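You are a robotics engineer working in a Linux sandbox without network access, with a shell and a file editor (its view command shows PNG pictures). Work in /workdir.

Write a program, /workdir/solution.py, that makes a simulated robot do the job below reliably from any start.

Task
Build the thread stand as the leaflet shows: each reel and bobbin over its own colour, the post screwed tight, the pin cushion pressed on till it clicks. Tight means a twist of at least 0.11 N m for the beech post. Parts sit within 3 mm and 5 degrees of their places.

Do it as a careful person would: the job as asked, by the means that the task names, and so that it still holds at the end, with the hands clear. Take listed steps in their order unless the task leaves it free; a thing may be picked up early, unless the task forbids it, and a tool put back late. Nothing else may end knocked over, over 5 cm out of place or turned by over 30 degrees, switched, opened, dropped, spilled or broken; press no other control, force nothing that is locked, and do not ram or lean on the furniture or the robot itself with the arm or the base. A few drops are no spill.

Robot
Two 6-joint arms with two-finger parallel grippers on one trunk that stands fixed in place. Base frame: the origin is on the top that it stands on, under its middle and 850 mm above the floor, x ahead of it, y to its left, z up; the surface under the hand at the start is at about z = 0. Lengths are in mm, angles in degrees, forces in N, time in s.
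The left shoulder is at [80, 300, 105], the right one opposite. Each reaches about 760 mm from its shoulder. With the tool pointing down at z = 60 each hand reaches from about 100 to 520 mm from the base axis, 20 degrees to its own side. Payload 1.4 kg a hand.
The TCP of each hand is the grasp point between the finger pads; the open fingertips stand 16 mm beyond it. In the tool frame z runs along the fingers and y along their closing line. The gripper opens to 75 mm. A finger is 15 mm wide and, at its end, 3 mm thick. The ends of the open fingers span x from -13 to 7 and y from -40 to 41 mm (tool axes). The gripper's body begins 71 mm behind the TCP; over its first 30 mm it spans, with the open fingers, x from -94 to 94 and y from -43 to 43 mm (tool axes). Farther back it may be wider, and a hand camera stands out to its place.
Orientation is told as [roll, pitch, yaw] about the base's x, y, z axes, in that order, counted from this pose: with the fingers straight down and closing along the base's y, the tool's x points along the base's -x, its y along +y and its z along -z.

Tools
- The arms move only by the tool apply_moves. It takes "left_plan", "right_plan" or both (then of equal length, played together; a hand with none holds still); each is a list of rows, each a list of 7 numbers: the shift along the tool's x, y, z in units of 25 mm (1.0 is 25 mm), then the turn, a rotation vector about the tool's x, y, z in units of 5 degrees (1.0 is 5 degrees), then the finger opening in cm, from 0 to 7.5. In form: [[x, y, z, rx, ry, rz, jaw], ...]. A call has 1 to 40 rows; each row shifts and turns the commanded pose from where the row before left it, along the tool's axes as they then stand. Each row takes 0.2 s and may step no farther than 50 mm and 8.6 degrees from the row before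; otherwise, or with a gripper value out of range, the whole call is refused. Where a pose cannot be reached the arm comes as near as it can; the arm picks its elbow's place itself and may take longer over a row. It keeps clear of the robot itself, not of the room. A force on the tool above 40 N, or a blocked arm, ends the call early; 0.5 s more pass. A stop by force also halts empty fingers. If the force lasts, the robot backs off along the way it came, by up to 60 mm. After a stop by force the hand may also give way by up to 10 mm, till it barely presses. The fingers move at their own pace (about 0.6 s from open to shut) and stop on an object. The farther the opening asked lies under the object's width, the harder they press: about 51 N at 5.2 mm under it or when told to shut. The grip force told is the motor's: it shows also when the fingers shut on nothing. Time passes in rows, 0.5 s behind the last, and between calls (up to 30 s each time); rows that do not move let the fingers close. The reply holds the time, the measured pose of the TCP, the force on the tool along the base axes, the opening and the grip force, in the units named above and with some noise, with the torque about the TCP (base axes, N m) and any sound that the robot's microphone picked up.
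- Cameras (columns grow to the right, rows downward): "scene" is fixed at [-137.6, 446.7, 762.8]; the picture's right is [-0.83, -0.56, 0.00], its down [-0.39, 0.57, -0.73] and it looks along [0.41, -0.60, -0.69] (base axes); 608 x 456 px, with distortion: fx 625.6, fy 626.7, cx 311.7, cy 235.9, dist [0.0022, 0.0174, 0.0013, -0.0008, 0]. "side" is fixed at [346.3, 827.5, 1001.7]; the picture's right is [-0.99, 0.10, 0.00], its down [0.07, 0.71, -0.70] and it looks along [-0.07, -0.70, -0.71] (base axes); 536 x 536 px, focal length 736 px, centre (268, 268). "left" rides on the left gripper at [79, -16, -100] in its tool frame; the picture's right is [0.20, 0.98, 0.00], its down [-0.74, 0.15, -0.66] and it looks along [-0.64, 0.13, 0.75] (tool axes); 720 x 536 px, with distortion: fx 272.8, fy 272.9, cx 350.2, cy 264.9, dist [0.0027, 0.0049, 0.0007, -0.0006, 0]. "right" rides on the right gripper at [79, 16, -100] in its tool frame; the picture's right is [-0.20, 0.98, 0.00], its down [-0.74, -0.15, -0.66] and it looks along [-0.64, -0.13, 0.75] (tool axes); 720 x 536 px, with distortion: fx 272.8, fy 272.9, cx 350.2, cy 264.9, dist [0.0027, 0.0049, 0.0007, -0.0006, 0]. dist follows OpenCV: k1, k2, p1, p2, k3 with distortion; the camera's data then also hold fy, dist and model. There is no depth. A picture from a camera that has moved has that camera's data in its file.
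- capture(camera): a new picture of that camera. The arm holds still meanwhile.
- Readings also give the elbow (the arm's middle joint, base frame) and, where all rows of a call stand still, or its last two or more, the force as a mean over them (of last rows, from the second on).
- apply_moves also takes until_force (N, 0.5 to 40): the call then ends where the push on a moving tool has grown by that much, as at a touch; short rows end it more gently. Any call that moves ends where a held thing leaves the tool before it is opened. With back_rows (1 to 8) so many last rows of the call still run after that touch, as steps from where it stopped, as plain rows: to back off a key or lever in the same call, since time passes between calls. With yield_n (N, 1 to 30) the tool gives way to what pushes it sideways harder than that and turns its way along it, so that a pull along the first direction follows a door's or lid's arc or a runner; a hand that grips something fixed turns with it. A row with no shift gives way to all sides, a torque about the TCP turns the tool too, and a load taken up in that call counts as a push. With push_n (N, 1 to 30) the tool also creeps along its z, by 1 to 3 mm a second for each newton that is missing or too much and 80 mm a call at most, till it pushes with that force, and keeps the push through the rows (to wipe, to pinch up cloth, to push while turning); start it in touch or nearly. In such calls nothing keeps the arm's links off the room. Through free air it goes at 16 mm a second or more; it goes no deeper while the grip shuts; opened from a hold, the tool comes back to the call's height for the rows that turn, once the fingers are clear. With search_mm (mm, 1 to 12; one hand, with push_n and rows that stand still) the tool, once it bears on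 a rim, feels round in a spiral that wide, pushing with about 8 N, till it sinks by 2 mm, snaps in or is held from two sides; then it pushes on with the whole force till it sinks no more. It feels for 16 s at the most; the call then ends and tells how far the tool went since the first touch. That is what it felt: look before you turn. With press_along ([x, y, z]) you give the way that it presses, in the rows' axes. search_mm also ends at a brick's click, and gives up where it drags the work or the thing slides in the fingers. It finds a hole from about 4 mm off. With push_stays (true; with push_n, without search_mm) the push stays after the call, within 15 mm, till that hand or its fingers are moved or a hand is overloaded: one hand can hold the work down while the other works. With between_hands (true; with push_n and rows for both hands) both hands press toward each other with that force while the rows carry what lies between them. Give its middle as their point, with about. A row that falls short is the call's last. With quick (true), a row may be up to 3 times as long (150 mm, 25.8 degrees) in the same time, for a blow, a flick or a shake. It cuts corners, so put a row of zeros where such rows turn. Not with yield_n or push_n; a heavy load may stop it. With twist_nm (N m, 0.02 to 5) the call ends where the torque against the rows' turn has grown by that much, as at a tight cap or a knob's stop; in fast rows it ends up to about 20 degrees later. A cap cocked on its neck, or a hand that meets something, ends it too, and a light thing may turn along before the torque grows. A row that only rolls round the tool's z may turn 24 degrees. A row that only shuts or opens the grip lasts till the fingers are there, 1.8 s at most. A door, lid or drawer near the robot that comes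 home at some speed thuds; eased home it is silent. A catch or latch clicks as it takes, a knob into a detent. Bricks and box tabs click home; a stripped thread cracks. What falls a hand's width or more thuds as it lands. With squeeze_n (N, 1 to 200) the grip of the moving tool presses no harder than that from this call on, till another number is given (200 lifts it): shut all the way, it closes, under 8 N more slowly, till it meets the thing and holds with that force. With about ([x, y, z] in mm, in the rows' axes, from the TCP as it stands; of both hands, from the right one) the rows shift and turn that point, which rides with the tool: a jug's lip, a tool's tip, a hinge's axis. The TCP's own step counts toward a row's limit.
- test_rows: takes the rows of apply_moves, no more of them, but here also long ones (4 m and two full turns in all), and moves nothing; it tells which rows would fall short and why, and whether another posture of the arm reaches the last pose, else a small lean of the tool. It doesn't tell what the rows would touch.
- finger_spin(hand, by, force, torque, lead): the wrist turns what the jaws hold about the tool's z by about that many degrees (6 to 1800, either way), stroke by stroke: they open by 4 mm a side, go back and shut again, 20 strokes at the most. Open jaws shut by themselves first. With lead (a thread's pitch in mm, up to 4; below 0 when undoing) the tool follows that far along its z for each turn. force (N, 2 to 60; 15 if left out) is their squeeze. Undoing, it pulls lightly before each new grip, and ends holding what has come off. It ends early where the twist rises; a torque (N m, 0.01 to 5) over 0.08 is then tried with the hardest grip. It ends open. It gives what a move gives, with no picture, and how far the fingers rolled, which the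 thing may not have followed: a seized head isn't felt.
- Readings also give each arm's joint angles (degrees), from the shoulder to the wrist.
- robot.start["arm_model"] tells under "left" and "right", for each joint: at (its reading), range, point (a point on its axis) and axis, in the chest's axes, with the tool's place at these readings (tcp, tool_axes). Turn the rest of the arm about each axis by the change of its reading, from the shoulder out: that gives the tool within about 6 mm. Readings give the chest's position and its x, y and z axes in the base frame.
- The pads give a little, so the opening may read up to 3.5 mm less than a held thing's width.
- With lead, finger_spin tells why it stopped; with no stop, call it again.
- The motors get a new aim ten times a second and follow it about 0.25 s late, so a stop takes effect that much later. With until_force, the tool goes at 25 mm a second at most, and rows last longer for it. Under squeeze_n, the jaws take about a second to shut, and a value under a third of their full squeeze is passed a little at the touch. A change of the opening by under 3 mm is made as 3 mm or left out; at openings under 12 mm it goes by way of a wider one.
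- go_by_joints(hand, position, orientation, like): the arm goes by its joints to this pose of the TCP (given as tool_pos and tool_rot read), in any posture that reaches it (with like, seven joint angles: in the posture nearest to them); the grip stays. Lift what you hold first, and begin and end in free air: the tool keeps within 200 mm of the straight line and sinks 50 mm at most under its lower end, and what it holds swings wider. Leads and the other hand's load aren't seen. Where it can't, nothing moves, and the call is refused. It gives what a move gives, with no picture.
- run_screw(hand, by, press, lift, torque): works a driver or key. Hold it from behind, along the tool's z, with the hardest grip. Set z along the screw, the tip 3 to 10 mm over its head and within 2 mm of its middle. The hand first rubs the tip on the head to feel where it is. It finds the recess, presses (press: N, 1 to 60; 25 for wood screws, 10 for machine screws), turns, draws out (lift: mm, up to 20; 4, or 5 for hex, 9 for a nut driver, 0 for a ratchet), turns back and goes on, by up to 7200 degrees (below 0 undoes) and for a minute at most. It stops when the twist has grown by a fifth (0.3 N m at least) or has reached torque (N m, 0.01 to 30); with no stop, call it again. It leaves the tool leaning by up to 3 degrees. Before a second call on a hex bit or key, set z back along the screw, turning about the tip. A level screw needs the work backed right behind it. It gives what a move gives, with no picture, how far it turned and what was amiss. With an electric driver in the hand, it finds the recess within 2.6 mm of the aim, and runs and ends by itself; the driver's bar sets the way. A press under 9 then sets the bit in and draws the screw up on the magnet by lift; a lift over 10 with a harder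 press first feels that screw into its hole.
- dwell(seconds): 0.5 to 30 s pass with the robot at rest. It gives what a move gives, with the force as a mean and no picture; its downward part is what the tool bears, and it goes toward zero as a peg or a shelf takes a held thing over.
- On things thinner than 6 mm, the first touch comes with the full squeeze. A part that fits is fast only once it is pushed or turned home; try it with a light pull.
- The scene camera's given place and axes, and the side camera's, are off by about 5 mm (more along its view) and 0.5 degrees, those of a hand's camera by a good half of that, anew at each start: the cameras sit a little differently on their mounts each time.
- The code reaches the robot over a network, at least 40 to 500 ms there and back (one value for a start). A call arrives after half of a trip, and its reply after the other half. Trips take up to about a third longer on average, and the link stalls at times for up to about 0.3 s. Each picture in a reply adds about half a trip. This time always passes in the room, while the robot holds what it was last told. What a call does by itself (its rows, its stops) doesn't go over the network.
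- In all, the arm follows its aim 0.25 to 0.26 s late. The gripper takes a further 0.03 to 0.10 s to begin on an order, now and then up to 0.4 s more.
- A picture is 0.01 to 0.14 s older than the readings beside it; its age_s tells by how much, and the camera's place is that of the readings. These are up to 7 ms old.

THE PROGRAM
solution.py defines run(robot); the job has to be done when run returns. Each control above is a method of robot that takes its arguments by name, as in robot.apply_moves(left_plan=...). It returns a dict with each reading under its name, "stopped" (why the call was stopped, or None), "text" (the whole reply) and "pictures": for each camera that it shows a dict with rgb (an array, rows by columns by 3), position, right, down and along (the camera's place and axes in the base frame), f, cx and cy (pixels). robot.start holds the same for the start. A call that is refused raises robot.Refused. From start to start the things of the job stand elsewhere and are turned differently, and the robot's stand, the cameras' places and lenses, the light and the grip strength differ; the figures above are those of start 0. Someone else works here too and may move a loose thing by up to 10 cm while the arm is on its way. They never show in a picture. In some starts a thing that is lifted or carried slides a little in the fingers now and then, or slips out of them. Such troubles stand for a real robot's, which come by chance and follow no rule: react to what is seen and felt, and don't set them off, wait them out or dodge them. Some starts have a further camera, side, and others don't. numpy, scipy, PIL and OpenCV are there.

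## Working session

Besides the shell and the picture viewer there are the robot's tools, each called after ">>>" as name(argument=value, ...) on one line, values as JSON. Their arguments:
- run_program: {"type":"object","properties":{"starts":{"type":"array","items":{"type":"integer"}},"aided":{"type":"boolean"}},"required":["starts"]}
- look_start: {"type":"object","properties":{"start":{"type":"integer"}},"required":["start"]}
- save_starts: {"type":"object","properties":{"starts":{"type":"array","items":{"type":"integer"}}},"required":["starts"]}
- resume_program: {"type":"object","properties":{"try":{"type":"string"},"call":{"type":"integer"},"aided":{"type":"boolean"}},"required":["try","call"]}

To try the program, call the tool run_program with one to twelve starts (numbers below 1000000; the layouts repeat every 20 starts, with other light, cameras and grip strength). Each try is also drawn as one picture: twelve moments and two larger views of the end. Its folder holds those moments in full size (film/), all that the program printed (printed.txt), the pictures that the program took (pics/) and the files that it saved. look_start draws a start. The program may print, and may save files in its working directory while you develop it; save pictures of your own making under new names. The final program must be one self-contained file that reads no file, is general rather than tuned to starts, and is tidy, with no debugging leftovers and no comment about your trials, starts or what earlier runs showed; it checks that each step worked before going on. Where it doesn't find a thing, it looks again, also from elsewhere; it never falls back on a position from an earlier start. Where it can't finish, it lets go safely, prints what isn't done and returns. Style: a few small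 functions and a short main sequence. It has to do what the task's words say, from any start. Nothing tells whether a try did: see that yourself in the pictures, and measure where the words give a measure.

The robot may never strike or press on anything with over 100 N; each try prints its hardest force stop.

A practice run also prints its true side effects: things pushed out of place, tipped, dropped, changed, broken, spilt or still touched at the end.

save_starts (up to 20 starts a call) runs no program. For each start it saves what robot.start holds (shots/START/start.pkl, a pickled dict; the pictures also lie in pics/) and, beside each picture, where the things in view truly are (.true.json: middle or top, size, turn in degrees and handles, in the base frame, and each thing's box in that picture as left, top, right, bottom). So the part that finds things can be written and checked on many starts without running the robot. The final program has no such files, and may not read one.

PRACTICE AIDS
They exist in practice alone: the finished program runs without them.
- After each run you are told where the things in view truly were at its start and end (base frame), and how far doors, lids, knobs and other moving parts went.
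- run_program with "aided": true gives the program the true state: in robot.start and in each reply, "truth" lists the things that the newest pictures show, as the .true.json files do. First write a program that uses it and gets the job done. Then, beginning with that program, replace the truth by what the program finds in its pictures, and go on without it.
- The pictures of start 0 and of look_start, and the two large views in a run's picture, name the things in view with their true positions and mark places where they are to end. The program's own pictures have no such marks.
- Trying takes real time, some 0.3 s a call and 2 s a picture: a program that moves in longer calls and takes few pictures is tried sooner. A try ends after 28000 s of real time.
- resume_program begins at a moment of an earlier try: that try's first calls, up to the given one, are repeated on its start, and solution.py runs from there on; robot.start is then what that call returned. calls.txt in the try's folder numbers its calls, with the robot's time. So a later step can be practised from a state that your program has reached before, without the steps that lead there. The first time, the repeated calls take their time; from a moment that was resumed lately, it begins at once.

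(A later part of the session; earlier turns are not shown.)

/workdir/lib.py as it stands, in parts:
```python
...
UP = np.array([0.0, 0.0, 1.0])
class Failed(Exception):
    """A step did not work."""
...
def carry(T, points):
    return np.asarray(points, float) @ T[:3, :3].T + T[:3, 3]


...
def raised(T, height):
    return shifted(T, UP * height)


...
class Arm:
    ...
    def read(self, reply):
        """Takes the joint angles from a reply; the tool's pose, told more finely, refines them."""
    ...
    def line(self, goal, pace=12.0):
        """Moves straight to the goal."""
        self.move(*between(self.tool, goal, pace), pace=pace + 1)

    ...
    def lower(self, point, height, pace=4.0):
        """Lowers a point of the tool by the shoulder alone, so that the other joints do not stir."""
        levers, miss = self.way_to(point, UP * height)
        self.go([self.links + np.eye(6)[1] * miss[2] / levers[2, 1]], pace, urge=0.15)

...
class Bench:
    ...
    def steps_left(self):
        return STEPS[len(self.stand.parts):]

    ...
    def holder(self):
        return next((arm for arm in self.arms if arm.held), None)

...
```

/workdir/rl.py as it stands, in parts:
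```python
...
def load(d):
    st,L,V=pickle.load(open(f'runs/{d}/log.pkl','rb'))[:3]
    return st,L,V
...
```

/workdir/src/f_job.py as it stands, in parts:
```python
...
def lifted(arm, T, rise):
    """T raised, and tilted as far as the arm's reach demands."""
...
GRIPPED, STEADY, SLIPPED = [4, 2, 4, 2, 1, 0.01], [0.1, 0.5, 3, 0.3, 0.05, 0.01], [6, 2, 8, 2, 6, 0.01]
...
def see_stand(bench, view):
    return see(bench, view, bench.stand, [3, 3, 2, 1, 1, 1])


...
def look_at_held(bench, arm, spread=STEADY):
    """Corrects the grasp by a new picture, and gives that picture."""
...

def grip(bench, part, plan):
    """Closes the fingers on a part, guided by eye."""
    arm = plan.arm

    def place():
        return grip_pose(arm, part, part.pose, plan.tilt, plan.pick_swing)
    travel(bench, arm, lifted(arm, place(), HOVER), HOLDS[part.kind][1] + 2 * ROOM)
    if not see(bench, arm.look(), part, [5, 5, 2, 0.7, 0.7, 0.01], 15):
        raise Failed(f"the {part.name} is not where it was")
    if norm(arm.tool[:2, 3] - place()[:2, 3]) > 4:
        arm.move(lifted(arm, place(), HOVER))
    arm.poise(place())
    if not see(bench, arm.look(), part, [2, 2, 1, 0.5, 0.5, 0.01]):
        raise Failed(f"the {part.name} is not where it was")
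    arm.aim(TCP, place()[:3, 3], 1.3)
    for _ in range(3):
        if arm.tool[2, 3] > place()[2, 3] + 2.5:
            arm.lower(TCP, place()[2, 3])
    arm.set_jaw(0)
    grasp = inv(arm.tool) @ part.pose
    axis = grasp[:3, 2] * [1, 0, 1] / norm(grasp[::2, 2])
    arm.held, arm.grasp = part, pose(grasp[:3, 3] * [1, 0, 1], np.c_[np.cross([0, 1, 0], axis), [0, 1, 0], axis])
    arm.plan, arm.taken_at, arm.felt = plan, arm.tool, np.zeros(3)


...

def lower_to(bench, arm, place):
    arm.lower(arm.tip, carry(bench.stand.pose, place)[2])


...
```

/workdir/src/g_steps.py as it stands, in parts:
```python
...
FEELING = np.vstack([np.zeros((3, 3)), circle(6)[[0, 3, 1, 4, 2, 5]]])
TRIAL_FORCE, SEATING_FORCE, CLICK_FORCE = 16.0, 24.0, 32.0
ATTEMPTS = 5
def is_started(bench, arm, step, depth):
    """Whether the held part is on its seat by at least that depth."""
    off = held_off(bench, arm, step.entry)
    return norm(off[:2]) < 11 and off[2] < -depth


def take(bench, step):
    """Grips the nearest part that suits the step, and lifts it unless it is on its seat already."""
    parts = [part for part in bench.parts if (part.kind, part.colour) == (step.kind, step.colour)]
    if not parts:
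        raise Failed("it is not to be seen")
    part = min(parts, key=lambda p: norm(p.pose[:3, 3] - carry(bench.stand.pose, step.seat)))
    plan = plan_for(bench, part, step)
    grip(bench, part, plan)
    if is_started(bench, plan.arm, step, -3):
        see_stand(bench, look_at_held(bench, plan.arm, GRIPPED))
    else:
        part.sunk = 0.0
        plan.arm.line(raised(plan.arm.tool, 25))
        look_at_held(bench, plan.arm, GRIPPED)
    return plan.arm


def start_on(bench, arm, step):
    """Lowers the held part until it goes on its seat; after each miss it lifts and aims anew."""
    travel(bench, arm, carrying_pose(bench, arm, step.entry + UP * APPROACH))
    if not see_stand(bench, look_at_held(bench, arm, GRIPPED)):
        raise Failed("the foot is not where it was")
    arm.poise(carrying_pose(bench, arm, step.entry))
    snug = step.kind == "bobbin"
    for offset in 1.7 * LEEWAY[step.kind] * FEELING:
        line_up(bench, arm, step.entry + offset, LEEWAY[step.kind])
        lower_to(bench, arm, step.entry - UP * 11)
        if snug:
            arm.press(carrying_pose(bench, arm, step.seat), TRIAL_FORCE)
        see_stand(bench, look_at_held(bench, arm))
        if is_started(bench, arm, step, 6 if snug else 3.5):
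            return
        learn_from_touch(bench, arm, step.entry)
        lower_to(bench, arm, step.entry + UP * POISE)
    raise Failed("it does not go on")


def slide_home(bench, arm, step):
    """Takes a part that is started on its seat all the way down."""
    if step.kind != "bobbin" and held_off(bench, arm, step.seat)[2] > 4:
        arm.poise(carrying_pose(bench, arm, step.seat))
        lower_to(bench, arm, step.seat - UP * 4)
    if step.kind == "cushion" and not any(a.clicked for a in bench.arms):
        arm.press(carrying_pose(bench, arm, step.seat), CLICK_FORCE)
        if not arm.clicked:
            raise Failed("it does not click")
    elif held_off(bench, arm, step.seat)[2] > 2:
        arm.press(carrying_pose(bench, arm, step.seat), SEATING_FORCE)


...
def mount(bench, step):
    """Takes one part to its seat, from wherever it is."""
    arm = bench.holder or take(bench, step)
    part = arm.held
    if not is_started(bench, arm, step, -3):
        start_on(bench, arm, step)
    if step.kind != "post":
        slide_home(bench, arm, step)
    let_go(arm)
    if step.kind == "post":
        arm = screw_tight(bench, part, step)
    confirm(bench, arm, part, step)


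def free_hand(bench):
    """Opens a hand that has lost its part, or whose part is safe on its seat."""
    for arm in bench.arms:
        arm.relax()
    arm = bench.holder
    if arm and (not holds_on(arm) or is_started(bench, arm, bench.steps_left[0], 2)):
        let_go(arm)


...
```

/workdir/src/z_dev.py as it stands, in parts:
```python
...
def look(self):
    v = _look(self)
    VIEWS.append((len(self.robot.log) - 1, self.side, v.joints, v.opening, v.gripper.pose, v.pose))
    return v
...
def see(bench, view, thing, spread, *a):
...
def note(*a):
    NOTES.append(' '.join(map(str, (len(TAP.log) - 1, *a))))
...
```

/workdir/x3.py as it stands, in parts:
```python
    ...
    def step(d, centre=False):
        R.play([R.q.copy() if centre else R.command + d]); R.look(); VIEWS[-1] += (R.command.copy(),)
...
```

```bash
cd /workdir && cat src/z_dev.py mk.sh fin.sh x0.py; cat pv.py rq.py t20.py t21.py; ls runs
```

```text
# ---- development only
import pickle, time, traceback
np.set_printoptions(precision=2, suppress=True, linewidth=200)
def lean_of(T): return np.degrees(np.arccos(np.clip(T[2, 2], -1, 1)))
class Tap:
    def __init__(s, robot):
        s.robot, s.start, s.Refused, s.log, s.truth = robot, robot.start, robot.Refused, [], robot.start.get('truth')
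    def __getattr__(s, name):
        def call(**kw):
            o = getattr(s.robot, name)(**kw)
            s.truth = o.get('truth', s.truth)
            s.log.append((name, kw, o))
            return o
        return call
def truth(robot, word):
    return [t for t in robot.truth if word in t['name']]
_look = Arm.look
VIEWS = []
def look(self):
    v = _look(self)
    VIEWS.append((len(self.robot.log) - 1, self.side, v.joints, v.opening, v.gripper.pose, v.pose))
    return v
Arm.look = look
_survey = Bench.survey
def survey(b, attempt=0):
    global BENCH; BENCH = b
    st = b.arms[0].robot.start
    key = repr((st['left_tool_pos'], st['right_tool_pos']))
    if key in CACHE:
        arms, foot, parts = CACHE[key]
        for a, (e, m) in zip(b.arms, arms):
            a.errors, a.mount = np.array(e), np.array(m)
            a.relax(); park(a, 175)
        b.stand.pose = np.array(foot)
        b.parts = [Part(k, c, np.array(T)) for k, c, T in parts]
    else:
        _survey(b, attempt)
    note('errors', [a.errors[:6].round(1).tolist() for a in b.arms], len(b.parts))
    c = ([(a.errors.tolist(), a.mount.tolist()) for a in b.arms], b.stand.pose.tolist(), [(p.kind, p.colour, p.pose.tolist()) for p in b.parts])
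    pickle.dump((key, c), open('survey.pkl', 'wb'))
    pickle.dump([(a.errors, a.mount) for a in b.arms] + [b.stand.pose], open('cal.pkl', 'wb'))
Bench.survey = survey
_see = see
def see(bench, view, thing, spread, *a):
    before = thing.pose
    _sight = globals()['sight']; got = []
    def sight_(*a, **k):
        got.append(_sight(*a, **k)); return got[-1]
    globals()['sight'] = sight_
    try: ok = _see(bench, view, thing, spread, *a)
    finally: globals()['sight'] = _sight
    SEEN.append((VIEWS[-1][0], thing.kind, getattr(thing, 'colour', None), getattr(thing, 'sunk', 0) if thing.kind != 'foot' else [(p.kind, p.colour, p.pose) for p in thing.parts], before, thing.pose, got[-1].score, spread))
    if (ok if spread is SLIPPED else got[-1].score < 0.55): note('   see', thing.name, round(got[-1].score, 2), got[-1].count, ok, spread, step_to(before, thing.pose)[:5].round(1))
    return ok
SEEN = []
_run = run
def run(robot):
    global TAP
    tap = TAP = Tap(robot)
    try:
        _run(tap)
        verdict(tap) if len(BENCH.stand.parts) else None
    except Exception:
        print(traceback.format_exc()[-1500:])
    finally:
        for n, kw, o in tap.log:
            for p in o.get('pictures', {}).values():
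                p['rgb'] = cv2.imencode('.png', p['rgb'])[1]
        open('dev.txt', 'w').write('\n'.join(NOTES) + '\n')
        pickle.dump((robot.start, tap.log, VIEWS, SEEN, SENDS), open('log.pkl', 'wb'))

def enc(o):
    if isinstance(o, (Bench, Arm, Chain, Stand, Part)):
        return ('obj', type(o).__name__, {k: enc(v) for k, v in o.__dict__.items() if k not in ('robot', 'reply', 'plan')})
    if isinstance(o, list): return [enc(v) for v in o]
    if isinstance(o, np.ndarray): return ('arr', o.tolist())
    if isinstance(o, np.generic): return o.item()
    return o
def dec(o, robot):
    if isinstance(o, tuple) and o[0] == 'obj':
        x = globals()[o[1]].__new__(globals()[o[1]]); x.__dict__.update({k: dec(v, robot) for k, v in o[2].items()})
        if o[1] in ('Arm', 'Bench'): x.robot, x.reply = robot, robot.start
        return x
    if isinstance(o, tuple) and o[0] == 'arr': return np.array(o[1])
    if isinstance(o, list): return [dec(v, robot) for v in o]
    return o
STATES = {}
def checkpoint(b, name):
    r = b.arms[0].robot
    STATES[name] = (len(r.log), enc(b)); pickle.dump(STATES, open('states.pkl', 'wb'))
def tr(robot, word, near=0):
    ts = [t for t in robot.truth if word in t['name'] and 'tray' not in t['name']]
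    t = min(ts, key=lambda t: norm(np.array(t['centre']) - near), default=None)
    return t and (t['centre'], t['yaw'], t['tilt'], t['foot_top_z'][0])
def text(o): return [l for l in o['text'].split('\n') if not l.startswith(('left_', 'right_', 'chest', 'right joints', 'left joints'))]
SENDS = []
_send = Arm.send
def send(self, commands, *a, **k):
    m0, c0 = self.motors, self.command
    _send(self, commands, *a, **k)
    SENDS.append((len(self.robot.log) - 1, self.side, m0, c0, self.command, self.motors, self.tool, len(commands)))
Arm.send = send

NOTES = []
def note(*a):
    NOTES.append(' '.join(map(str, (len(TAP.log) - 1, *a))))
def true_error(b, arm):
    """estimate minus truth of the held part's middle against the foot: along the ray, sideways, up"""
    f = [t for t in TAP.truth or [] if 'foot' in t['name']]; p = arm.held
    c = [t for t in TAP.truth or [] if p.kind in t['name'] and 'tray' not in t['name']]
    if not f or not c: return None
    mid = carry(arm.tool @ arm.grasp, UP * p.height / 2); ray = mid - (arm.tool @ arm.mount)[:3, 3]; ray /= norm(ray)
    est = mid + arm.tool[:3, :3] @ arm.felt - b.stand.pose[:3, 3]
    t = min(c, key=lambda t: norm(np.array(t['centre']) - [*f[0]['centre'][:2], 27.6] - est))
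    side = np.cross(ray, UP); side /= norm(side)
    return (np.array([ray, side, np.cross(side, ray)]) @ (est - t['centre'] + np.array([*f[0]['centre'][:2], 27.6]))).round(1), t['tilt']
def wrap(name, after, owner=None):
    old = getattr(owner, name) if owner else globals()[name]
    def new(*a, **k):
        r = old(*a, **k); after(r, *a, **k); return r
    setattr(owner, name, new) if owner else globals().__setitem__(name, new)
def _held(b, arm): return held_off(b, arm, b.steps_left[0].entry).round(1), arm.reply[arm.side + '_ft_force']
wrap('calibrate', lambda r, fixes: len(fixes) > 14 and note('misfit', [f'{f.arm.side[0]}{f.misfit():.0f}' for f in fixes if f.thing.kind == 'foot']) if sum(a.thing.kind == 'foot' and a.arm is not b.arm for a, b in zip(fixes, fixes[1:])) > 1 else None)
wrap('plan_for', lambda r, b, part, step: note('==', step.name, r.arm.side, r[1:], part.pose[:3, 3].round()))
wrap('line_up', lambda r, b, arm, *a: note(' lined', _held(b, arm)[0], 'lean', round(lean_of(inv(b.stand.pose) @ arm.tool @ arm.grasp), 1), 'err', true_error(b, arm)))
wrap('lower_to', lambda r, b, arm, place: note(' lowered', *_held(b, arm)))
wrap('press', lambda r, arm, *a: note(' pressed', r, *_held(BENCH, arm), [(round(o.get(arm.side + '_tool_pos', [0] * 3)[2], 1), o.get(arm.side + '_ft_force', [0] * 3)[2]) for n, k, o in TAP.log[-16:] if n != 'capture']), Arm)
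wrap('spin', lambda r, *a: note(' spin', r), Arm)
wrap('confirm', lambda r, b, arm, part, step: (note(' confirmed', step_to(SEEN[-1][4], SEEN[-1][5])[:5].round(1), round(SEEN[-1][6], 2)), checkpoint(b, str(len(b.stand.parts)))))
wrap('look_round', lambda r, b, n: note(' looked round', b.stand.pose[:3, 3].round(), [(p.name, p.pose[:3, 3].round().tolist()) for p in b.parts]))
_init = Failed.__init__
def _failed(self, why):
    Exception.__init__(self, why); note('FAILED', why, [(t['name'], t['centre'], t['tilt']) for t in TAP.truth or [] if t['tilt'] > 8])
Failed.__init__ = _failed
def verdict(tap):
    if not tap.truth: return
    seen = {}
    for cam in ('scene',):
        tap.capture(camera=cam)
    T = tap.truth; f = [t for t in T if 'foot' in t['name']][0]
    want = {'spindle': 54, 'reel': 57, 'bobbin': 84, 'post': 83, 'cushion': 142}
    bad = []
    for t in T:
        k = [k for k in want if k in t['name'] and 'tray' not in t['name']]
        if k:
            d = norm(np.array(t['centre'][:2]) - f['centre'][:2]) - (0 if k[0] in ('post', 'cushion') else 67.9)
            if abs(d) > 2 or abs(t['centre'][2] - want[k[0]]) > 1 or t['tilt'] > 3: bad.append((t['name'], t['centre'], t['tilt']))
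    print('VERDICT', len(T), 'off:', bad, 'calls', len(tap.log), 'heard', [(i, o['heard']) for i, (n, k, o) in enumerate(tap.log) if 'heard' in o])
#!/bin/bash
# mk.sh main.py [run dir with survey.pkl | run:checkpoint ...] -> dev solution.py ; lib.py for offline use
cd /workdir; cat src/[a-y]_*.py > lib.py; m=$1; shift
python3 - "$@" > /tmp/cal.txt <<'P'
import sys,pickle
C={};S=None
for d in sys.argv[1:]:
    if ':' in d:
        d,n=d.split(':');S=pickle.load(open(f'runs/{d}/states.pkl','rb'))[n];print('resume after',S[0],'calls',file=sys.stderr)
    else:
        k,c=pickle.load(open(f'runs/{d}/survey.pkl','rb'));C[k]=c
print('CACHE = '+repr(C));print('STATE = '+repr(S))
P
cat lib.py $m /tmp/cal.txt src/z_dev.py > solution.py; python3 -m py_compile solution.py
#!/bin/bash
cd /workdir; cat src/[a-y]_*.py > solution.py; python3 -m py_compile solution.py; cp solution.py lib.py; md5sum solution.py; wc -l solution.py

# views from the pics folder of an unaided try
from lib import *
import json,glob,sys
from mont import mont
np.set_printoptions(precision=2,suppress=True,linewidth=200)
def picture(f):
    p=json.load(open(f[:-4]+'.json'));p['rgb']=cv2.imread(f)[...,::-1].copy();return p
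def mount_of(side):
    import pickle;st=pickle.load(open('shots/0/start.pkl','rb'));p=st['pictures'][side]
    return inv(read_pose(st,side))@pose(p['position'],squared([p[k] for k in('right','down','along')]))
def view_of(f,gains=None):
    side='left' if 'left' in f else 'right';M=mount_of(side)
    if gains is None: gains=white_balance(picture(f[:f.rfind('/')]+f'/000_{side}.png'),M)
    p=picture(f);v=View(p,gains);v.gains=gains;v.pose=pose(p['position'],squared([p[k] for k in('right','down','along')]));v.gripper=Gripper(v.pose@inv(M),75);v.opening=75;v.mount=M
    return v
# replay of the surveys of an unaided try from its pictures
from pv import *
import lib,pickle
class Rb: pass
def replay(d,attempts=1):
    n=int(d.split('start')[1])%20;rb=Rb();rb.start=pickle.load(open(f'shots/{n}/start.pkl','rb'))
    fs=sorted(f for f in glob.glob(f'runs/{d}/pics/*.png') if 'left' in f or 'right' in f);todo=[f for f in fs if '/000_' not in f]
    b=Bench(rb);nominal={a.side:a.mount for a in b.arms}
    for a in b.arms: a.gains=white_balance(picture(f'runs/{d}/pics/000_{a.side}.png'),a.mount)
    def look(a,f=None,opening=75):
        f=f or todo.pop(0);assert a.side in f,(f,a.side);p=picture(f)
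        T=pose(p['position'],squared([p[k] for k in('right','down','along')]))@inv(nominal[a.side])
        a.links=a.chain.inverse(T,a.chain.guess(T));v=View(p,a.gains);v.arm,v.joints,v.opening=a,a.links,opening
        return a.locate(v)
    Arm.look=look;Arm.move=Arm.relax=lambda *a,**k:None
    for i in range(attempts):
        try: b.survey(i)
        except Failed as e: print('failed',e)
    return b,todo
if __name__=='__main__':
    b,todo=replay('033_start288',2);print(todo[0],b.stand.pose[:3,3],[a.errors for a in b.arms],[(p.name,p.pose[:3,3]) for p in b.parts if p.kind in('cushion','post')])
    a=b.arms[0];print(step_to(mount_of('right'),a.mount))
    for n in (749,776,781,808,812):
        v=a.look(f'runs/033_start288/pics/{n}_right.png',62.4);p=Part('cushion','purple');p.pose=pose(likely_places(v,p,4,1)[0])
        for sp in ([5,5,2,.7,.7,.01],[8,8,10,.7,.7,.01],[8,8,10,3,3,.01]):
            s=sight(v,p,sp,search=15);print(n,a.links.round(),sp,s.pose[:3,3],round(s.score,2))
from pv import *
fs=sorted(glob.glob('runs/033_start183/pics/*_right.png'))[:6];ims=[]
V=[view_of(f) for f in fs[1:]]
M=find_mount(V,V[0].mount);print('mount',step_to(V[0].mount,M),V[0].gains)
for v in V:
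    v.pose=v.gripper.pose@M
    s=find_foot(v,[]);print(s.score,s.count,None if s.pose is None else s.pose[:3,3])
for v in V[2:5]:
    ims.append(v.rgb.clip(0,255).astype('u1')[...,::-1])
    m=np.zeros_like(ims[-1])
    for c,b in dict(red=(0,0,255),yellow=(0,255,255),green=(0,255,0),blue=(255,0,0),purple=(255,0,255),wood=(60,110,150)).items(): m[v.masks[c]>0]=b
    ims.append(m)
mont(ims,2,'v/m1.png')
from pv import *
import os
for d in sys.argv[1:]:
    out=[]
    for side in('right','left'):
        f=f'{d}/pics/000_{side}.png'
        if not os.path.exists(f): continue
        p=picture(f);g=white_balance(p,mount_of(side));top=p['rgb'][:230]
        out.append(f"{side} body {(52/g).round().astype(int)} clip1 {(top.max(2)>=250).mean():.2f} clip3 {(top.min(2)>=245).mean():.2f}")
    print(d,*out)
002_start0
003_start0
003_start10
003_start17
004_start17
005_start17
006_start17
007_start17
008_start17
009_start17
010_start17
011_start17
012_start17
013_start17
014_start17
015_start17
016_start17
017_start17
018_start17
019_start17
020_start17
021_start17
022_start17
023_start0
023_start21
023_start30
023_start4
024_start21
024_start30
025_start21
026_start21
027_start21
027_start30
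028_start0
028_start21
028_start30
028_start4
029_start1
029_start10
029_start11
029_start12
029_start2
029_start24
029_start3
029_start5
029_start6
029_start7
029_start8
029_start9
030_start13
030_start14
030_start15
030_start16
030_start18
030_start19
030_start26
030_start37
030_start40
030_start43
030_start52
030_start66
031_start102
031_start15
031_start18
031_start19
031_start40
031_start75
031_start89
031_start91
032_start10
032_start15
032_start4
033_start120
033_start141
033_start162
033_start183
033_start204
033_start225
033_start246
033_start267
033_start288
033_start309
033_start330
033_start351
035_start204
035_start288
```

```bash
cd /workdir && cp -r src src_old7 && cat t23.py; python3 t23.py 2>&1 | tail -40; grep -n "FAILED" -B8 -A12 runs/035_start204/dev.txt | cut -c1-260
```

```text
# estimated depth after the first lowering against the true depth
import re,glob,sys,pickle,numpy as np
ENT={'post':83+12.1,'spindle':54+18,'reel':57+62.4,'bobbin':84+20.4,'cushion':143+11.4}
rows=[]
for d in sorted(glob.glob('runs/029*')+glob.glob('runs/030*')+glob.glob('runs/031*')+glob.glob('runs/035*')):
    L=pickle.load(open(d+'/log.pkl','rb'))[1];lines=open(d+'/dev.txt').read().split('\n');kind=None
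    for a,b in zip(lines,lines[1:]):
        m=re.search(r'== \w+ (\w+)',a)
        if m: kind=m[1]
        if ' lined ' in a and ' lowered ' in b:
            i=int(b.split()[0]);off=np.array(re.search(r'\[(.*?)\]',b)[1].split(),float);F=eval(re.findall(r'\[.*?\]',b)[1])
            T=L[i][2]['truth'];h='left' if 'left_plan' in L[i][1] else 'right';p=np.array(L[i][2][h+'_tool_pos'])
            c=[t for t in T if kind in t['name'] and 'tray' not in t['name']]
            if not c: continue
            t=min(c,key=lambda t:np.linalg.norm(np.array(t['centre'][:2])-p[:2]))
            rows.append((kind,d[5:],i,off,t['centre'][2]-ENT[kind],t['tilt'],F[2]))
pickle.dump(rows,open('/tmp/depth.pkl','wb'))
for k in ENT:
    R=[r for r in rows if r[0]==k]
    print(k,len(R))
    print('  true>-2.5:',sorted(round(r[3][2],1).item() for r in R if r[4]>-2.5))
    print('  true in (-7,-2.5]:',sorted((round(r[3][2],1).item(),round(r[4])) for r in R if -7<r[4]<=-2.5))
    e=sorted(round(r[3][2],1).item() for r in R if r[4]<=-7);print('  true<=-7:',len(e),e[-12:])
post 34
  true>-2.5: []
  true in (-7,-2.5]: []
  true<=-7: 34 [-8.3, -8.2, -8.2, -8.2, -8.2, -8.2, -8.1, -8.1, -8.1, -7.7, -7.4, -6.8]
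spindle 152
  true>-2.5: [-3.4, -3.3, -2.9, -2.9, -2.9, -2.8, -2.8, -2.8, -2.8, -2.7, -2.5, -2.4, -2.2, -2.1, -2.1, -2.0, -1.5, -1.4, 0.9, 1.1]
  true in (-7,-2.5]: [(-7.6, -6), (-7.3, -6), (-7.3, -6), (-6.2, -6), (-4.1, -3)]
  true<=-7: 127 [-7.2, -7.2, -7.0, -6.9, -6.9, -6.7, -6.6, -6.6, -2.6, -1.8, -1.5, 0.9]
reel 137
  true>-2.5: [-2.7, -1.9, -1.5, -1.2, -1.0, -0.8, -0.6, -0.6, -0.5]
  true in (-7,-2.5]: [(-6.5, -6), (-5.0, -4)]
  true<=-7: 126 [-8.4, -8.3, -8.3, -8.3, -8.3, -8.3, -8.1, -8.1, -8.0, -8.0, -7.4, -7.2]
bobbin 133
  true>-2.5: [-2.7, -2.5, -2.5, -2.2, 0.3, 2.2]
  true in (-7,-2.5]: [(-6.7, -6), (-6.1, -5), (-6.0, -6), (-5.8, -6), (-5.7, -6), (-5.6, -4), (-5.4, -4), (-5.3, -5), (-5.3, -3), (-5.2, -4), (-5.2, -3), (-5.1, -5), (-5.1, -4), (-5.1, -4), (-5.1, -3), (-5.0, -4), (-4.9, -4), (-4.9, -3), (-4.8, -3), (-4.8, -3), (-4.8, -3), (-4.7, -4), (-4.7, -3), (-4.7, -3), (-4.7, -3), (-4.7, -3), (-4.7, -3), (-4.6, -3), (-4.6, -3), (-4.5, -4), (-4.5, -4), (-4.5, -3), (-4.5, -3), (-4.5, -3), (-4.4, -4), (-4.4, -4), (-4.4, -4), (-4.4, -4), (-4.4, -3), (-4.4, -3), (-4.4, -3), (-4.4, -3), (-4.3, -3), (-4.3, -3), (-4.3, -3), (-4.2, -4), (-4.2, -4), (-4.2, -3), (-4.2, -3), (-4.2, -3), (-4.2, -3), (-4.2, -3), (-4.2, -3), (-4.2, -3), (-4.2, -3), (-4.2, -3), (-4.2, -3), (-4.2, -3), (-4.2, -3), (-4.1, -4), (-4.1, -4), (-4.1, -4), (-4.1, -4), (-4.1, -3), (-4.1, -3), (-4.1, -3), (-4.1, -3), (-4.0, -4), (-4.0, -3), (-4.0, -3), (-3.9, -5), (-3.9, -4), (-3.9, -3), (-3.9, -3), (-3.9, -3), (-3.9, -3), (-3.9, -3), (-3.9, -3), (-3.8, -4), (-3.8, -3), (-3.8, -3), (-3.7, -3), (-3.6, -4), (-3.6, -4), (-3.6, -3), (-3.6, -3), (-3.6, -3), (-3.6, -3), (-3.5, -3), (-3.5, -3), (-3.5, -3), (-3.5, -3), (-3.5, -3), (-3.4, -4), (-3.4, -3), (-3.3, -3), (-3.3, -3), (-3.3, -3), (-3.3, -3), (-3.3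, -3), (-3.2, -3), (-3.2, -3), (-3.2, -3), (-3.2, -3), (-3.1, -3), (-3.1, -3), (-3.1, -3), (-3.1, -3), (-3.0, -4), (-3.0, -3), (-2.8, -3), (-2.8, -3), (-2.7, -3), (-2.7, -3), (-2.7, -3), (-2.6, -3), (-2.4, -3), (-2.4, -3), (-2.3, -3), (-2.1, -3), (-2.0, -3), (-1.5, -3)]
  true<=-7: 5 [-10.8, -8.0, -7.7, -7.0, -6.6]
cushion 31
  true>-2.5: []
  true in (-7,-2.5]: [(-8.4, -6), (-8.3, -6)]
  true<=-7: 29 [-10.4, -10.4, -10.3, -10.1, -10.1, -9.9, -9.9, -9.6, -9.1, -8.7, -8.7, -8.2]
59-341    see green reel 0.22 193 0.0 [4, 2, 4, 2, 1, 0.01] [-0.  0.  0.  0.  0.]
60-341    see green reel 0.13 203 0.0 [4, 2, 4, 2, 1, 0.01] [-0.  0.  0.  0.  0.]
61-341    see green reel 0.1 208 0.0 [4, 2, 4, 2, 1, 0.01] [-0.  0.  0.  0.  0.]
62-346    see green reel 0.54 181 0.5447946044146956 [0.1, 0.5, 3, 0.3, 0.05, 0.01] [-0. -0. -0. -0. -0.]
63-349    see green reel 0.54 179 0.5375815669467539 [0.1, 0.5, 3, 0.3, 0.05, 0.01] [ 0.  0.  0. -0.  0.]
64-349  lined [-1.1 -0.6  8.2] lean 2.3 err (array([-1.5,  0.8, -1.1]), 2)
65-350  lowered [ -1.7  -0.7 -11.3] [-1.2, -0.6, 0.0]
66-351    see green reel 0.54 179 0.5386901752360354 [0.1, 0.5, 3, 0.3, 0.05, 0.01] [-0. -0. -0. -0.  0.]
67:354 FAILED the right arm was stopped: stopped in row 4 (right hand): the force on the tool passed its limit at 40 N (the readings are from after the stop); the commanded pose is now the measured one []
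68-380  looked round [ 297. -149.   28.] [('green reel', [348.0, -197.0, 36.0]), ('yellow reel', [316.0, -457.0, 4.0]), ('blue reel', [319.0, -303.0, 4.0]), ('red reel', [317.0, -405.0, 4.0]), ('green bobbin', [247.0, -404.0, 4.0]), ('yellow bobbin', [248.0, -
69-380 == green reel over the green ring right (22, 36, 36) [ 348. -197.   36.]
70-383    see green reel 0.49 193 0.4853860315112797 [5, 5, 2, 0.7, 0.7, 0.01] [-2.2  1.5  0.3  0.  -0.2]
71-392    see green reel 0.21 112 0.0 [4, 2, 4, 2, 1, 0.01] [ 0. -0.  0. -0. -0.]
72-392    see green reel 0.25 111 0.0 [4, 2, 4, 2, 1, 0.01] [ 0. -0.  0. -0. -0.]
73-392    see green reel 0.2 107 0.0 [4, 2, 4, 2, 1, 0.01] [ 0. -0.  0. -0. -0.]
74-395    see green reel 0.5 194 0.49938421099974406 [2, 2, 3, 2, 2, 0.01] [ 1.4 -0.5  0.7  0.  -0.7]
75-395  confirmed [ 1.4 -0.5  0.7  0.  -0.7] 0.5
76-395 == yellow reel over the yellow ring right (6, -12, -24) [ 316. -457.    4.]
77-407    see yellow reel 0.18 186 0.0 [4, 2, 4, 2, 1, 0.01] [ 0. -0.  0.  0.  0.]
78-407    see yellow reel 0.14 189 0.0 [4, 2, 4, 2, 1, 0.01] [ 0. -0.  0.  0.  0.]
79-407    see yellow reel 0.31 202 0.0 [4, 2, 4, 2, 1, 0.01] [ 0. -0.  0.  0.  0.]
```

```bash
cd /workdir && python3 t20.py; cat tl.py rl.py
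```

```text
mount [ 4.08 -3.24 -4.08  0.17  0.07  0.02] [0.33 0.35 0.38]
0.0 0 None
0.0 0 None
0.0 0 None
0.0 0 None
0.0 0 None
from rl import *
import sys
st,L,V=load(sys.argv[1]);a,b=int(sys.argv[2]),int(sys.argv[3]);words=sys.argv[4].split(',')
for i,(n,kw,o) in list(enumerate(L))[a:b]:
    h='left' if 'left_plan' in kw or kw.get('hand')=='left' or kw.get('camera')=='left' else 'right'
    T=[(t['centre'],t['tilt']) for t in o.get('truth') or [] if any(w in t['name'] for w in words) and 'tray' not in t['name']]
    print(i,n[:5],len(kw.get(h+'_plan',[])),o.get(h+'_tool_pos'),o.get(h+'_tool_rot'),o.get(h+'_ft_force'),o.get(h+'_grip_width'),*[str([int(x) for x in c])+str(t) for c,t in T],o.get('heard',''),(o.get('stopped') or '')[:30])
import pickle,cv2,numpy as np
np.set_printoptions(precision=2,suppress=True,linewidth=200)
def load(d):
    st,L,V=pickle.load(open(f'runs/{d}/log.pkl','rb'))[:3]
    return st,L,V
def pic(o,c):
    p=dict(o['pictures'][c]);p['rgb']=cv2.imdecode(p['rgb'],1);return p
if __name__=='__main__':
    import sys
    st,L,V=load(sys.argv[1]);a,b=int(sys.argv[2]),int(sys.argv[3])
    for i,(n,kw,o) in list(enumerate(L))[a:b]:
        k={x:(len(y) if 'plan' in x else y) for x,y in kw.items()}
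        h='left' if 'left_plan' in kw or kw.get('hand')=='left' else 'right'
        t=[l for l in o['text'].split('\n') if not l.startswith(('left_','right_','chest','t:'))]
        print(i,n,k,o.get('t'),o.get(h+'_tool_pos'),o.get(h+'_ft_force'),o.get(h+'_grip_width'),o.get('stopped'),' | '.join(t)[:int(sys.argv[4]) if len(sys.argv)>4 else 200] if n!='capture' else '')
```

View /workdir/v/m1.png

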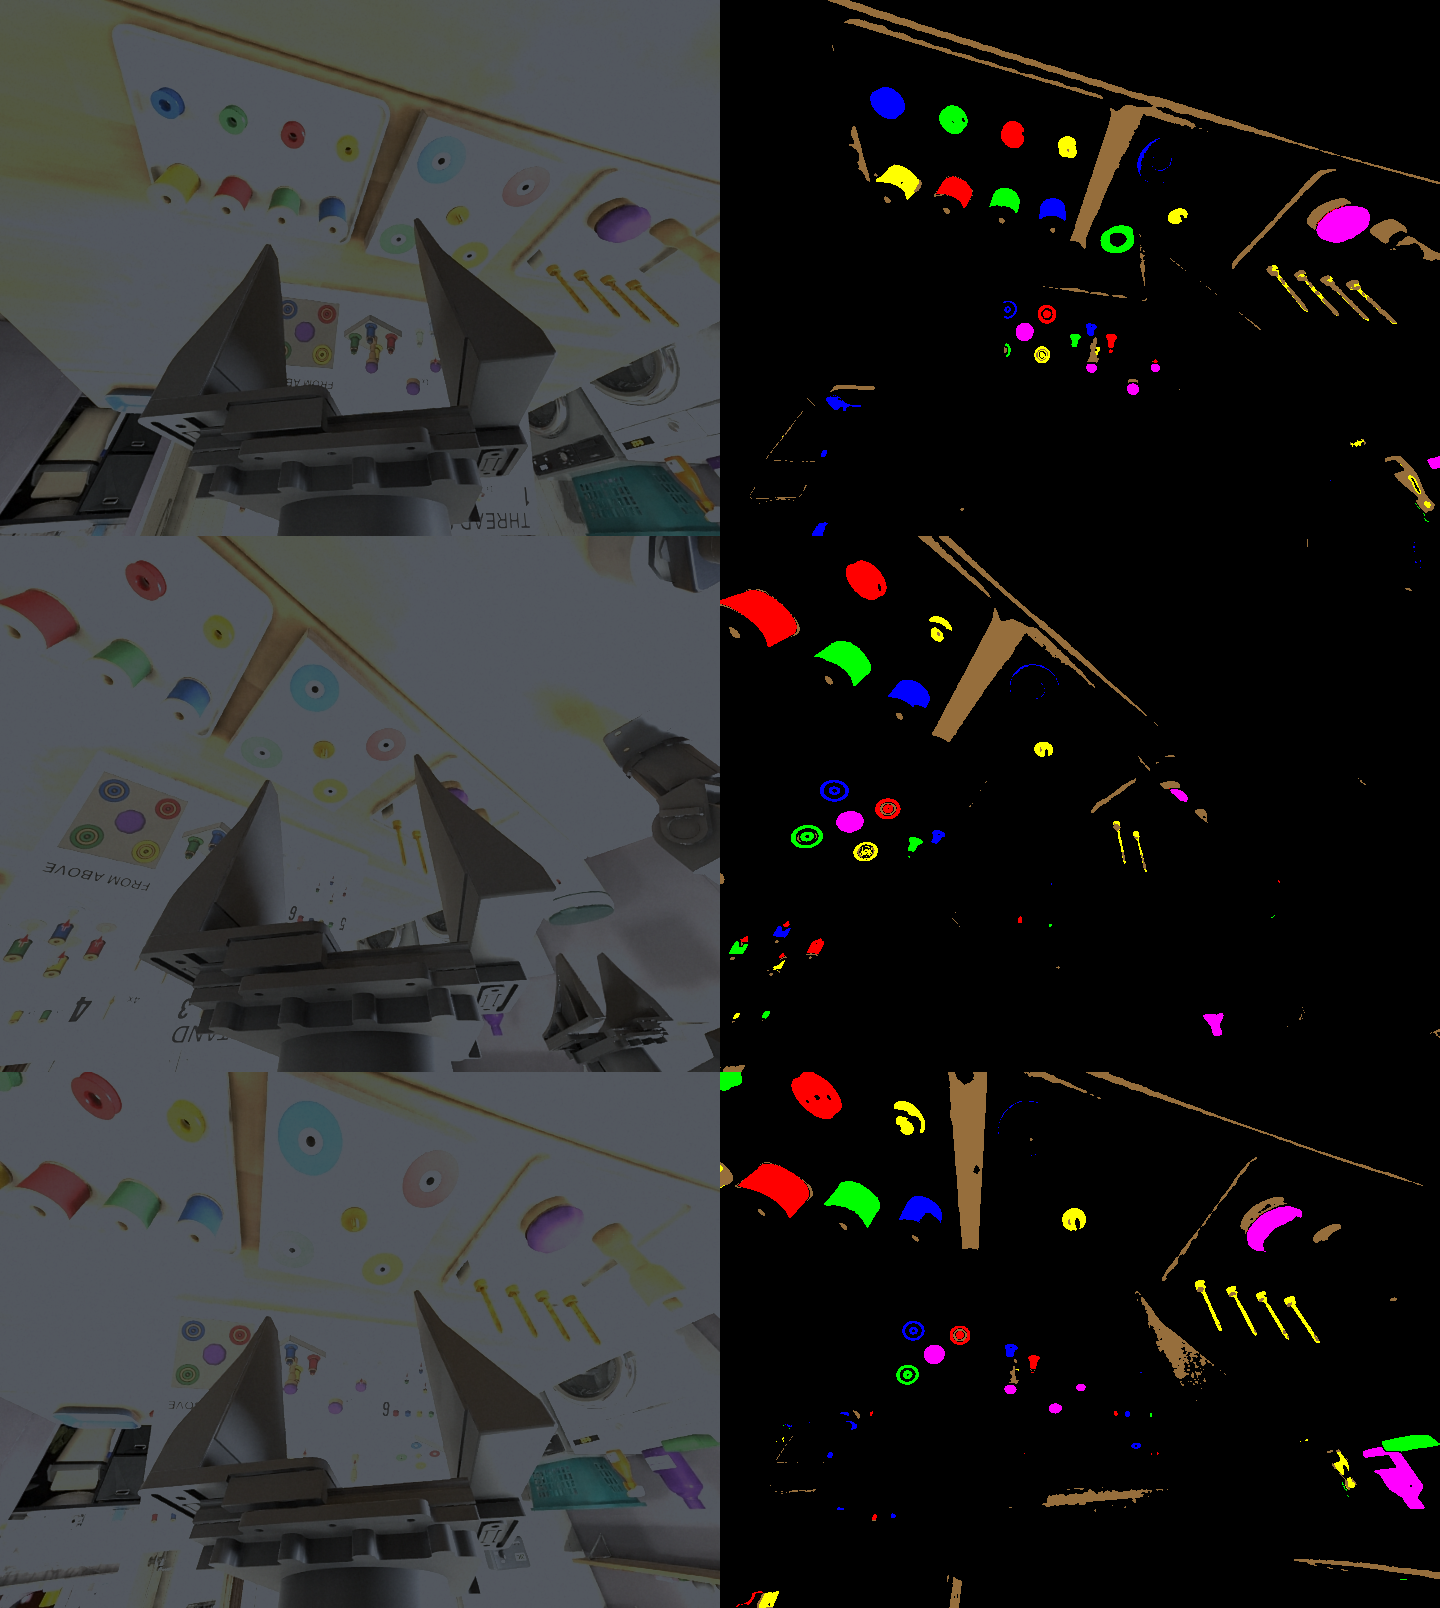

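```bash
cd /workdir && python3 tl.py 035_start204 348 358 "green reel,reel of green,green thread" | cut -c1-220; python3 - <<'P'
from rl import *
st,L,V=load('035_start204')
print([t['name'] for t in L[350][2]['truth']])
for i in (350,352,353,354):
    print(i,L[i][0],np.array(L[i][1].get('right_plan',[]))[:,:6]*[25,25,25,5,5,5] if 'right_plan' in L[i][1] else '')
P
```

```text
348 go_by 0 [360.0, -184.6, 149.1] [-5.0, -25.3, 60.3] [0.9, -0.1, -0.5] 27.8  
349 captu 0 None None None None  
350 apply 7 [361.7, -183.8, 128.2] [-2.3, -22.5, 59.2] [-1.2, -0.6, 0.0] 27.8  
351 captu 0 None None None None  
352 go_by 0 [361.8, -183.9, 128.5] [-2.4, -22.5, 59.2] [0.0, 0.9, 0.0] 27.8  
353 apply 5 [361.1, -184.9, 85.1] [-4.1, -24.6, 60.0] [2.4, 1.4, 1.0] 27.8  
354 apply 4 [363.5, -185.3, 78.3] [-4.0, -23.8, 60.0] [0.3, -0.2, 1.4] 27.8  stopped in row 4 (right hand):
355 go_by 0 [363.6, -185.3, 78.3] [-4.0, -23.8, 60.0] [-0.2, -0.1, 0.8] 27.8  
356 go_by 0 [273.1, 404.6, 198.9] [-0.4, -15.5, 28.4] [-1.1, -0.7, -0.5] 75.1  
357 apply 2 [363.5, -185.2, 78.3] [-4.0, -23.8, 60.0] [0.0, -0.5, 0.3] 47.0  
['stone stand foot', 'brass spindle', 'red cotton reel', 'red machine bobbin', 'brass spindle', 'blue cotton reel', 'blue machine bobbin', 'brass spindle', 'yellow cotton reel', 'yellow machine bobbin', 'brass spindle', 'green cotton reel', 'green machine bobbin', 'beech post', 'purple pin cushion', 'thread stand leaflet']
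350 apply_moves [[ 2.34 -0.02  6.66 -0.79  1.03  0.28]
 [ 1.13 -0.02  3.25 -0.38  0.5   0.14]
 [ 1.13 -0.02  3.25 -0.38  0.5   0.14]
 [ 1.13 -0.02  3.25 -0.38  0.5   0.14]
 [ 1.13 -0.02  3.25 -0.38  0.5   0.14]
 [ 1.13 -0.02  3.25 -0.38  0.5   0.14]
 [ 0.    0.    0.    0.    0.    0.  ]]
352 go_by_joints 
353 apply_moves [[ 4.17 -0.09  8.02  0.82 -1.46 -0.29]
 [ 4.34  0.18  9.54  0.37 -0.7  -0.2 ]
 [ 4.4   0.41  9.52  0.44 -0.62 -0.23]
 [ 4.52  0.57  9.47  0.43 -0.62 -0.16]
 [ 0.    0.    0.    0.    0.    0.  ]]
354 apply_moves [[ 5.79  2.66  9.73 -1.57  2.17  0.39]
 [ 1.82  0.44  3.39 -0.44  0.56  0.16]
 [ 1.82  0.44  3.39 -0.44  0.56  0.16]
 [ 0.    0.    0.    0.    0.    0.  ]]
```

```bash
cd /workdir && python3 - <<'P'
import re
f=open('src/f_job.py').read()
f=f.replace('''def grip(bench, part, plan):
    """Closes''','''def look_at_loose(bench, arm, part, spread, search):
    """Corrects a standing part's pose by a new picture; its height gives way only where that suits clearly better."""
    view = arm.look()
    score = see(bench, view, part, spread, search)
    if not (see(bench, view, part, [8, 8, 10, 0.7, 0.7, 0.01], search, max(score + 0.12, 0.5)) or score):
        raise Failed(f"the {part.name} is not where it was")


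def grip(bench, part, plan):
    """Closes''')
f=f.replace('''    if not see(bench, arm.look(), part, [5, 5, 2, 0.7, 0.7, 0.01], 15):
        raise Failed(f"the {part.name} is not where it was")
''','''    look_at_loose(bench, arm, part, [5, 5, 2, 0.7, 0.7, 0.01], 15)
''')
f=f.replace('''    if not see(bench, arm.look(), part, [2, 2, 1, 0.5, 0.5, 0.01]):
        raise Failed(f"the {part.name} is not where it was")
''','''    look_at_loose(bench, arm, part, [2, 2, 1, 0.5, 0.5, 0.01], 12)
''')
f=f.replace('''def lower_to(bench, arm, place):
    arm.lower(arm.tip, carry(bench.stand.pose, place)[2])''','''def lower_to(bench, arm, place, pace=4.0):
    arm.lower(arm.tip, carry(bench.stand.pose, place)[2], pace)''')
open('src/f_job.py','w').write(f)

g=open('src/g_steps.py').read()
g=g.replace('''TRIAL_FORCE, SEATING''','''STARTED, SAFE = 5.5, 7.5     # the depths on its seat from which a part is guided, and from which it may be let go
TRIAL_FORCE, SEATING''')
g=g.replace('''    """Grips the nearest part that suits the step, and lifts it unless it is on its seat already."""''','''    """Grips the nearest part that suits the step. Tells whether it is on its seat already; if not, it is lifted."""''')
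g=g.replace('''        see_stand(bench, look_at_held(bench, plan.arm, GRIPPED))
    else:
        part.sunk = 0.0
        plan.arm.line(raised(plan.arm.tool, 25))
        look_at_held(bench, plan.arm, GRIPPED)
    return plan.arm
''','''        see_stand(bench, look_at_held(bench, plan.arm, GRIPPED))
        return True
    part.sunk = 0.0
    plan.arm.line(raised(plan.arm.tool, 25))
    look_at_held(bench, plan.arm, GRIPPED)
    return False
''')
g=g.replace('''    snug = step.kind == "bobbin"
''','')
g=g.replace('''        if snug:
''','''        if step.kind == "bobbin":
''')
g=g.replace('''is_started(bench, arm, step, 6 if snug else 3.5)''','''is_started(bench, arm, step, STARTED)''')
g=g.replace('''        lower_to(bench, arm, step.seat - UP * 4)
''','''        lower_to(bench, arm, step.seat - UP * 4, 2.5)
        see_stand(bench, look_at_held(bench, arm))
    if not is_started(bench, arm, step, SAFE):
        raise Failed("it does not slide down")
''')
g=g.replace('''    arm = bench.holder or take(bench, step)
    part = arm.held
    if not is_started(bench, arm, step, -3):
        start_on(bench, arm, step)
''','''    if bench.holder or not take(bench, step):
        start_on(bench, bench.holder, step)
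    arm, part = bench.holder, bench.holder.held
''')
g=g.replace('bench.steps_left[0], 2)','bench.steps_left[0], SAFE)')
open('src/g_steps.py','w').write(g)
z=open('src/z_dev.py').read()
z=z.replace("lambda r, b, arm, place: note(' lowered'","lambda r, b, arm, *a: note(' lowered'")
z=z.replace("(ok if spread is SLIPPED else","(ok if spread is SLIPPED or spread[2] == 10 else")
open('src/z_dev.py','w').write(z)
P
diff -r src_old7 src; grep -h "pressed" runs/03[01]*/dev.txt | head -0; python3 - <<'P'
# depth after the trial press of bobbins, and of the cushion before its press
import re,glob,numpy as np
B=[];C=[];S=[]
for d in sorted(glob.glob('runs/029*')+glob.glob('runs/030*')+glob.glob('runs/031*')+glob.glob('runs/035*')):
    kind=None;n=0;prev=None
    for a in open(d+'/dev.txt'):
        m=re.search(r'== \w+ (\w+)',a)
        if m: kind=m[1];n=0;low=[]
        if ' lowered ' in a or ' pressed ' in a:
            off=np.array(re.search(r'\[(.*?)\]',a)[1].split(),float)
            if kind=='bobbin' and 'pressed' in a: B.append(off[2])
            if kind=='cushion' and 'lowered' in a: C.append(off[2])
            if kind=='spindle' and 'pressed' in a: S.append((prev,off[2]))
            prev=off[2]
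print('bobbin after press',np.sort(B)[-30:]);print('cushion lowered',np.sort(C));print('spindle before/after press',[(a.item(),b.item()) for a,b in S])
P
```

```text
diff -r src_old7/f_job.py src/f_job.py
156a157,164
> def look_at_loose(bench, arm, part, spread, search):
>     """Corrects a standing part's pose by a new picture; its height gives way only where that suits clearly better."""
>     view = arm.look()
>     score = see(bench, view, part, spread, search)
>     if not (see(bench, view, part, [8, 8, 10, 0.7, 0.7, 0.01], search, max(score + 0.12, 0.5)) or score):
>         raise Failed(f"the {part.name} is not where it was")
> 
> 
164,165c172
<     if not see(bench, arm.look(), part, [5, 5, 2, 0.7, 0.7, 0.01], 15):
<         raise Failed(f"the {part.name} is not where it was")
---
>     look_at_loose(bench, arm, part, [5, 5, 2, 0.7, 0.7, 0.01], 15)
169,170c176
<     if not see(bench, arm.look(), part, [2, 2, 1, 0.5, 0.5, 0.01]):
<         raise Failed(f"the {part.name} is not where it was")
---
>     look_at_loose(bench, arm, part, [2, 2, 1, 0.5, 0.5, 0.01], 12)
203,204c209,210
< def lower_to(bench, arm, place):
<     arm.lower(arm.tip, carry(bench.stand.pose, place)[2])
---
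> def lower_to(bench, arm, place, pace=4.0):
>     arm.lower(arm.tip, carry(bench.stand.pose, place)[2], pace)
diff -r src_old7/g_steps.py src/g_steps.py
9a10
> STARTED, SAFE = 5.5, 7.5     # the depths on its seat from which a part is guided, and from which it may be let go
21c22
<     """Grips the nearest part that suits the step, and lifts it unless it is on its seat already."""
---
>     """Grips the nearest part that suits the step. Tells whether it is on its seat already; if not, it is lifted."""
30,34c31,35
<     else:
<         part.sunk = 0.0
<         plan.arm.line(raised(plan.arm.tool, 25))
<         look_at_held(bench, plan.arm, GRIPPED)
<     return plan.arm
---
>         return True
>     part.sunk = 0.0
>     plan.arm.line(raised(plan.arm.tool, 25))
>     look_at_held(bench, plan.arm, GRIPPED)
>     return False
43d43
<     snug = step.kind == "bobbin"
47c47
<         if snug:
---
>         if step.kind == "bobbin":
50c50
<         if is_started(bench, arm, step, 6 if snug else 3.5):
---
>         if is_started(bench, arm, step, STARTED):
61c61,64
<         lower_to(bench, arm, step.seat - UP * 4)
---
>         lower_to(bench, arm, step.seat - UP * 4, 2.5)
>         see_stand(bench, look_at_held(bench, arm))
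>     if not is_started(bench, arm, step, SAFE):
>         raise Failed("it does not slide down")
111,114c114,116
<     arm = bench.holder or take(bench, step)
<     part = arm.held
<     if not is_started(bench, arm, step, -3):
<         start_on(bench, arm, step)
---
>     if bench.holder or not take(bench, step):
>         start_on(bench, bench.holder, step)
>     arm, part = bench.holder, bench.holder.held
128c130
<     if arm and (not holds_on(arm) or is_started(bench, arm, bench.steps_left[0], 2)):
---
>     if arm and (not holds_on(arm) or is_started(bench, arm, bench.steps_left[0], SAFE)):
diff -r src_old7/z_dev.py src/z_dev.py
54c54
<     if (ok if spread is SLIPPED else got[-1].score < 0.55): note('   see', thing.name, round(got[-1].score, 2), got[-1].count, ok, spread, step_to(before, thing.pose)[:5].round(1))
---
>     if (ok if spread is SLIPPED or spread[2] == 10 else got[-1].score < 0.55): note('   see', thing.name, round(got[-1].score, 2), got[-1].count, ok, spread, step_to(before, thing.pose)[:5].round(1))
127c127
< wrap('lower_to', lambda r, b, arm, place: note(' lowered', *_held(b, arm)))
---
> wrap('lower_to', lambda r, b, arm, *a: note(' lowered', *_held(b, arm)))
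bobbin after press [-19.5 -19.5 -19.4 -19.4 -19.4 -19.4 -19.4 -19.4 -19.3 -19.2 -19.2 -19.1
 -19.  -19.  -18.9 -18.9 -18.8 -18.7 -18.7 -18.7 -18.6 -18.6 -18.6 -18.5
 -18.4 -18.3 -17.8  -2.6   1.    2.1]
cushion lowered [-11.9 -11.6 -11.4 -11.4 -11.4 -11.4 -11.1 -11.  -11.  -10.9 -10.9 -10.8
 -10.7 -10.6 -10.6 -10.5 -10.5 -10.4 -10.4 -10.3 -10.1 -10.1  -9.9  -9.9
  -9.6  -9.1  -8.7  -8.7  -8.4  -8.3  -8.2]
spindle before/after press [(-10.3, -9.9), (-15.6, -19.2), (-10.4, -10.4), (-15.0, -19.2), (-12.9, -12.8), (-14.4, -14.3)]
```

>>> save_starts(starts=[2000,2001,2002,2003,2004,2005,2006,2007,2008,2009,2010,2011,2012,2013,2014,2015,2016,2017,2018,2019])

```text
shots/2000: start.pkl, pics/000_scene.true.json, pics/000_right.true.json, pics/000_left.true.json, pics/000_side.true.json
shots/2001: start.pkl, pics/000_scene.true.json, pics/000_right.true.json, pics/000_left.true.json, pics/000_side.true.json
shots/2002: start.pkl, pics/000_scene.true.json, pics/000_right.true.json, pics/000_left.true.json, pics/000_side.true.json
shots/2003: start.pkl, pics/000_scene.true.json, pics/000_right.true.json, pics/000_left.true.json, pics/000_side.true.json
shots/2004: start.pkl, pics/000_scene.true.json, pics/000_right.true.json, pics/000_left.true.json, pics/000_side.true.json
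shots/2005: start.pkl, pics/000_scene.true.json, pics/000_right.true.json, pics/000_left.true.json, pics/000_side.true.json
shots/2006: start.pkl, pics/000_scene.true.json, pics/000_right.true.json, pics/000_left.true.json, pics/000_side.true.json
shots/2007: start.pkl, pics/000_scene.true.json, pics/000_right.true.json, pics/000_left.true.json, pics/000_side.true.json
shots/2008: start.pkl, pics/000_scene.true.json, pics/000_right.true.json, pics/000_left.true.json, pics/000_side.true.json
shots/2009: start.pkl, pics/000_scene.true.json, pics/000_right.true.json, pics/000_left.true.json, pics/000_side.true.json
shots/2010: start.pkl, pics/000_scene.true.json, pics/000_right.true.json, pics/000_left.true.json, pics/000_side.true.json
shots/2011: start.pkl, pics/000_scene.true.json, pics/000_right.true.json, pics/000_left.true.json, pics/000_side.true.json
shots/2012: start.pkl, pics/000_scene.true.json, pics/000_right.true.json, pics/000_left.true.json, pics/000_side.true.json
shots/2013: start.pkl, pics/000_scene.true.json, pics/000_right.true.json, pics/000_left.true.json, pics/000_side.true.json
shots/2014: start.pkl, pics/000_scene.true.json, pics/000_right.true.json, pics/000_left.true.json, pics/000_side.true.json
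shots/2015: start.pkl, pics/000_scene.true.json, pics/000_right.true.json, pics/000_left.true.json, pics/000_side.true.json
shots/2016: start.pkl, pics/000_scene.true.json, pics/000_right.true.json, pics/000_left.true.json, pics/000_side.true.json
shots/2017: start.pkl, pics/000_scene.true.json, pics/000_right.true.json, pics/000_left.true.json, pics/000_side.true.json
shots/2018: start.pkl, pics/000_scene.true.json, pics/000_right.true.json, pics/000_left.true.json, pics/000_side.true.json
shots/2019: start.pkl, pics/000_scene.true.json, pics/000_right.true.json, pics/000_left.true.json, pics/000_side.true.json
```

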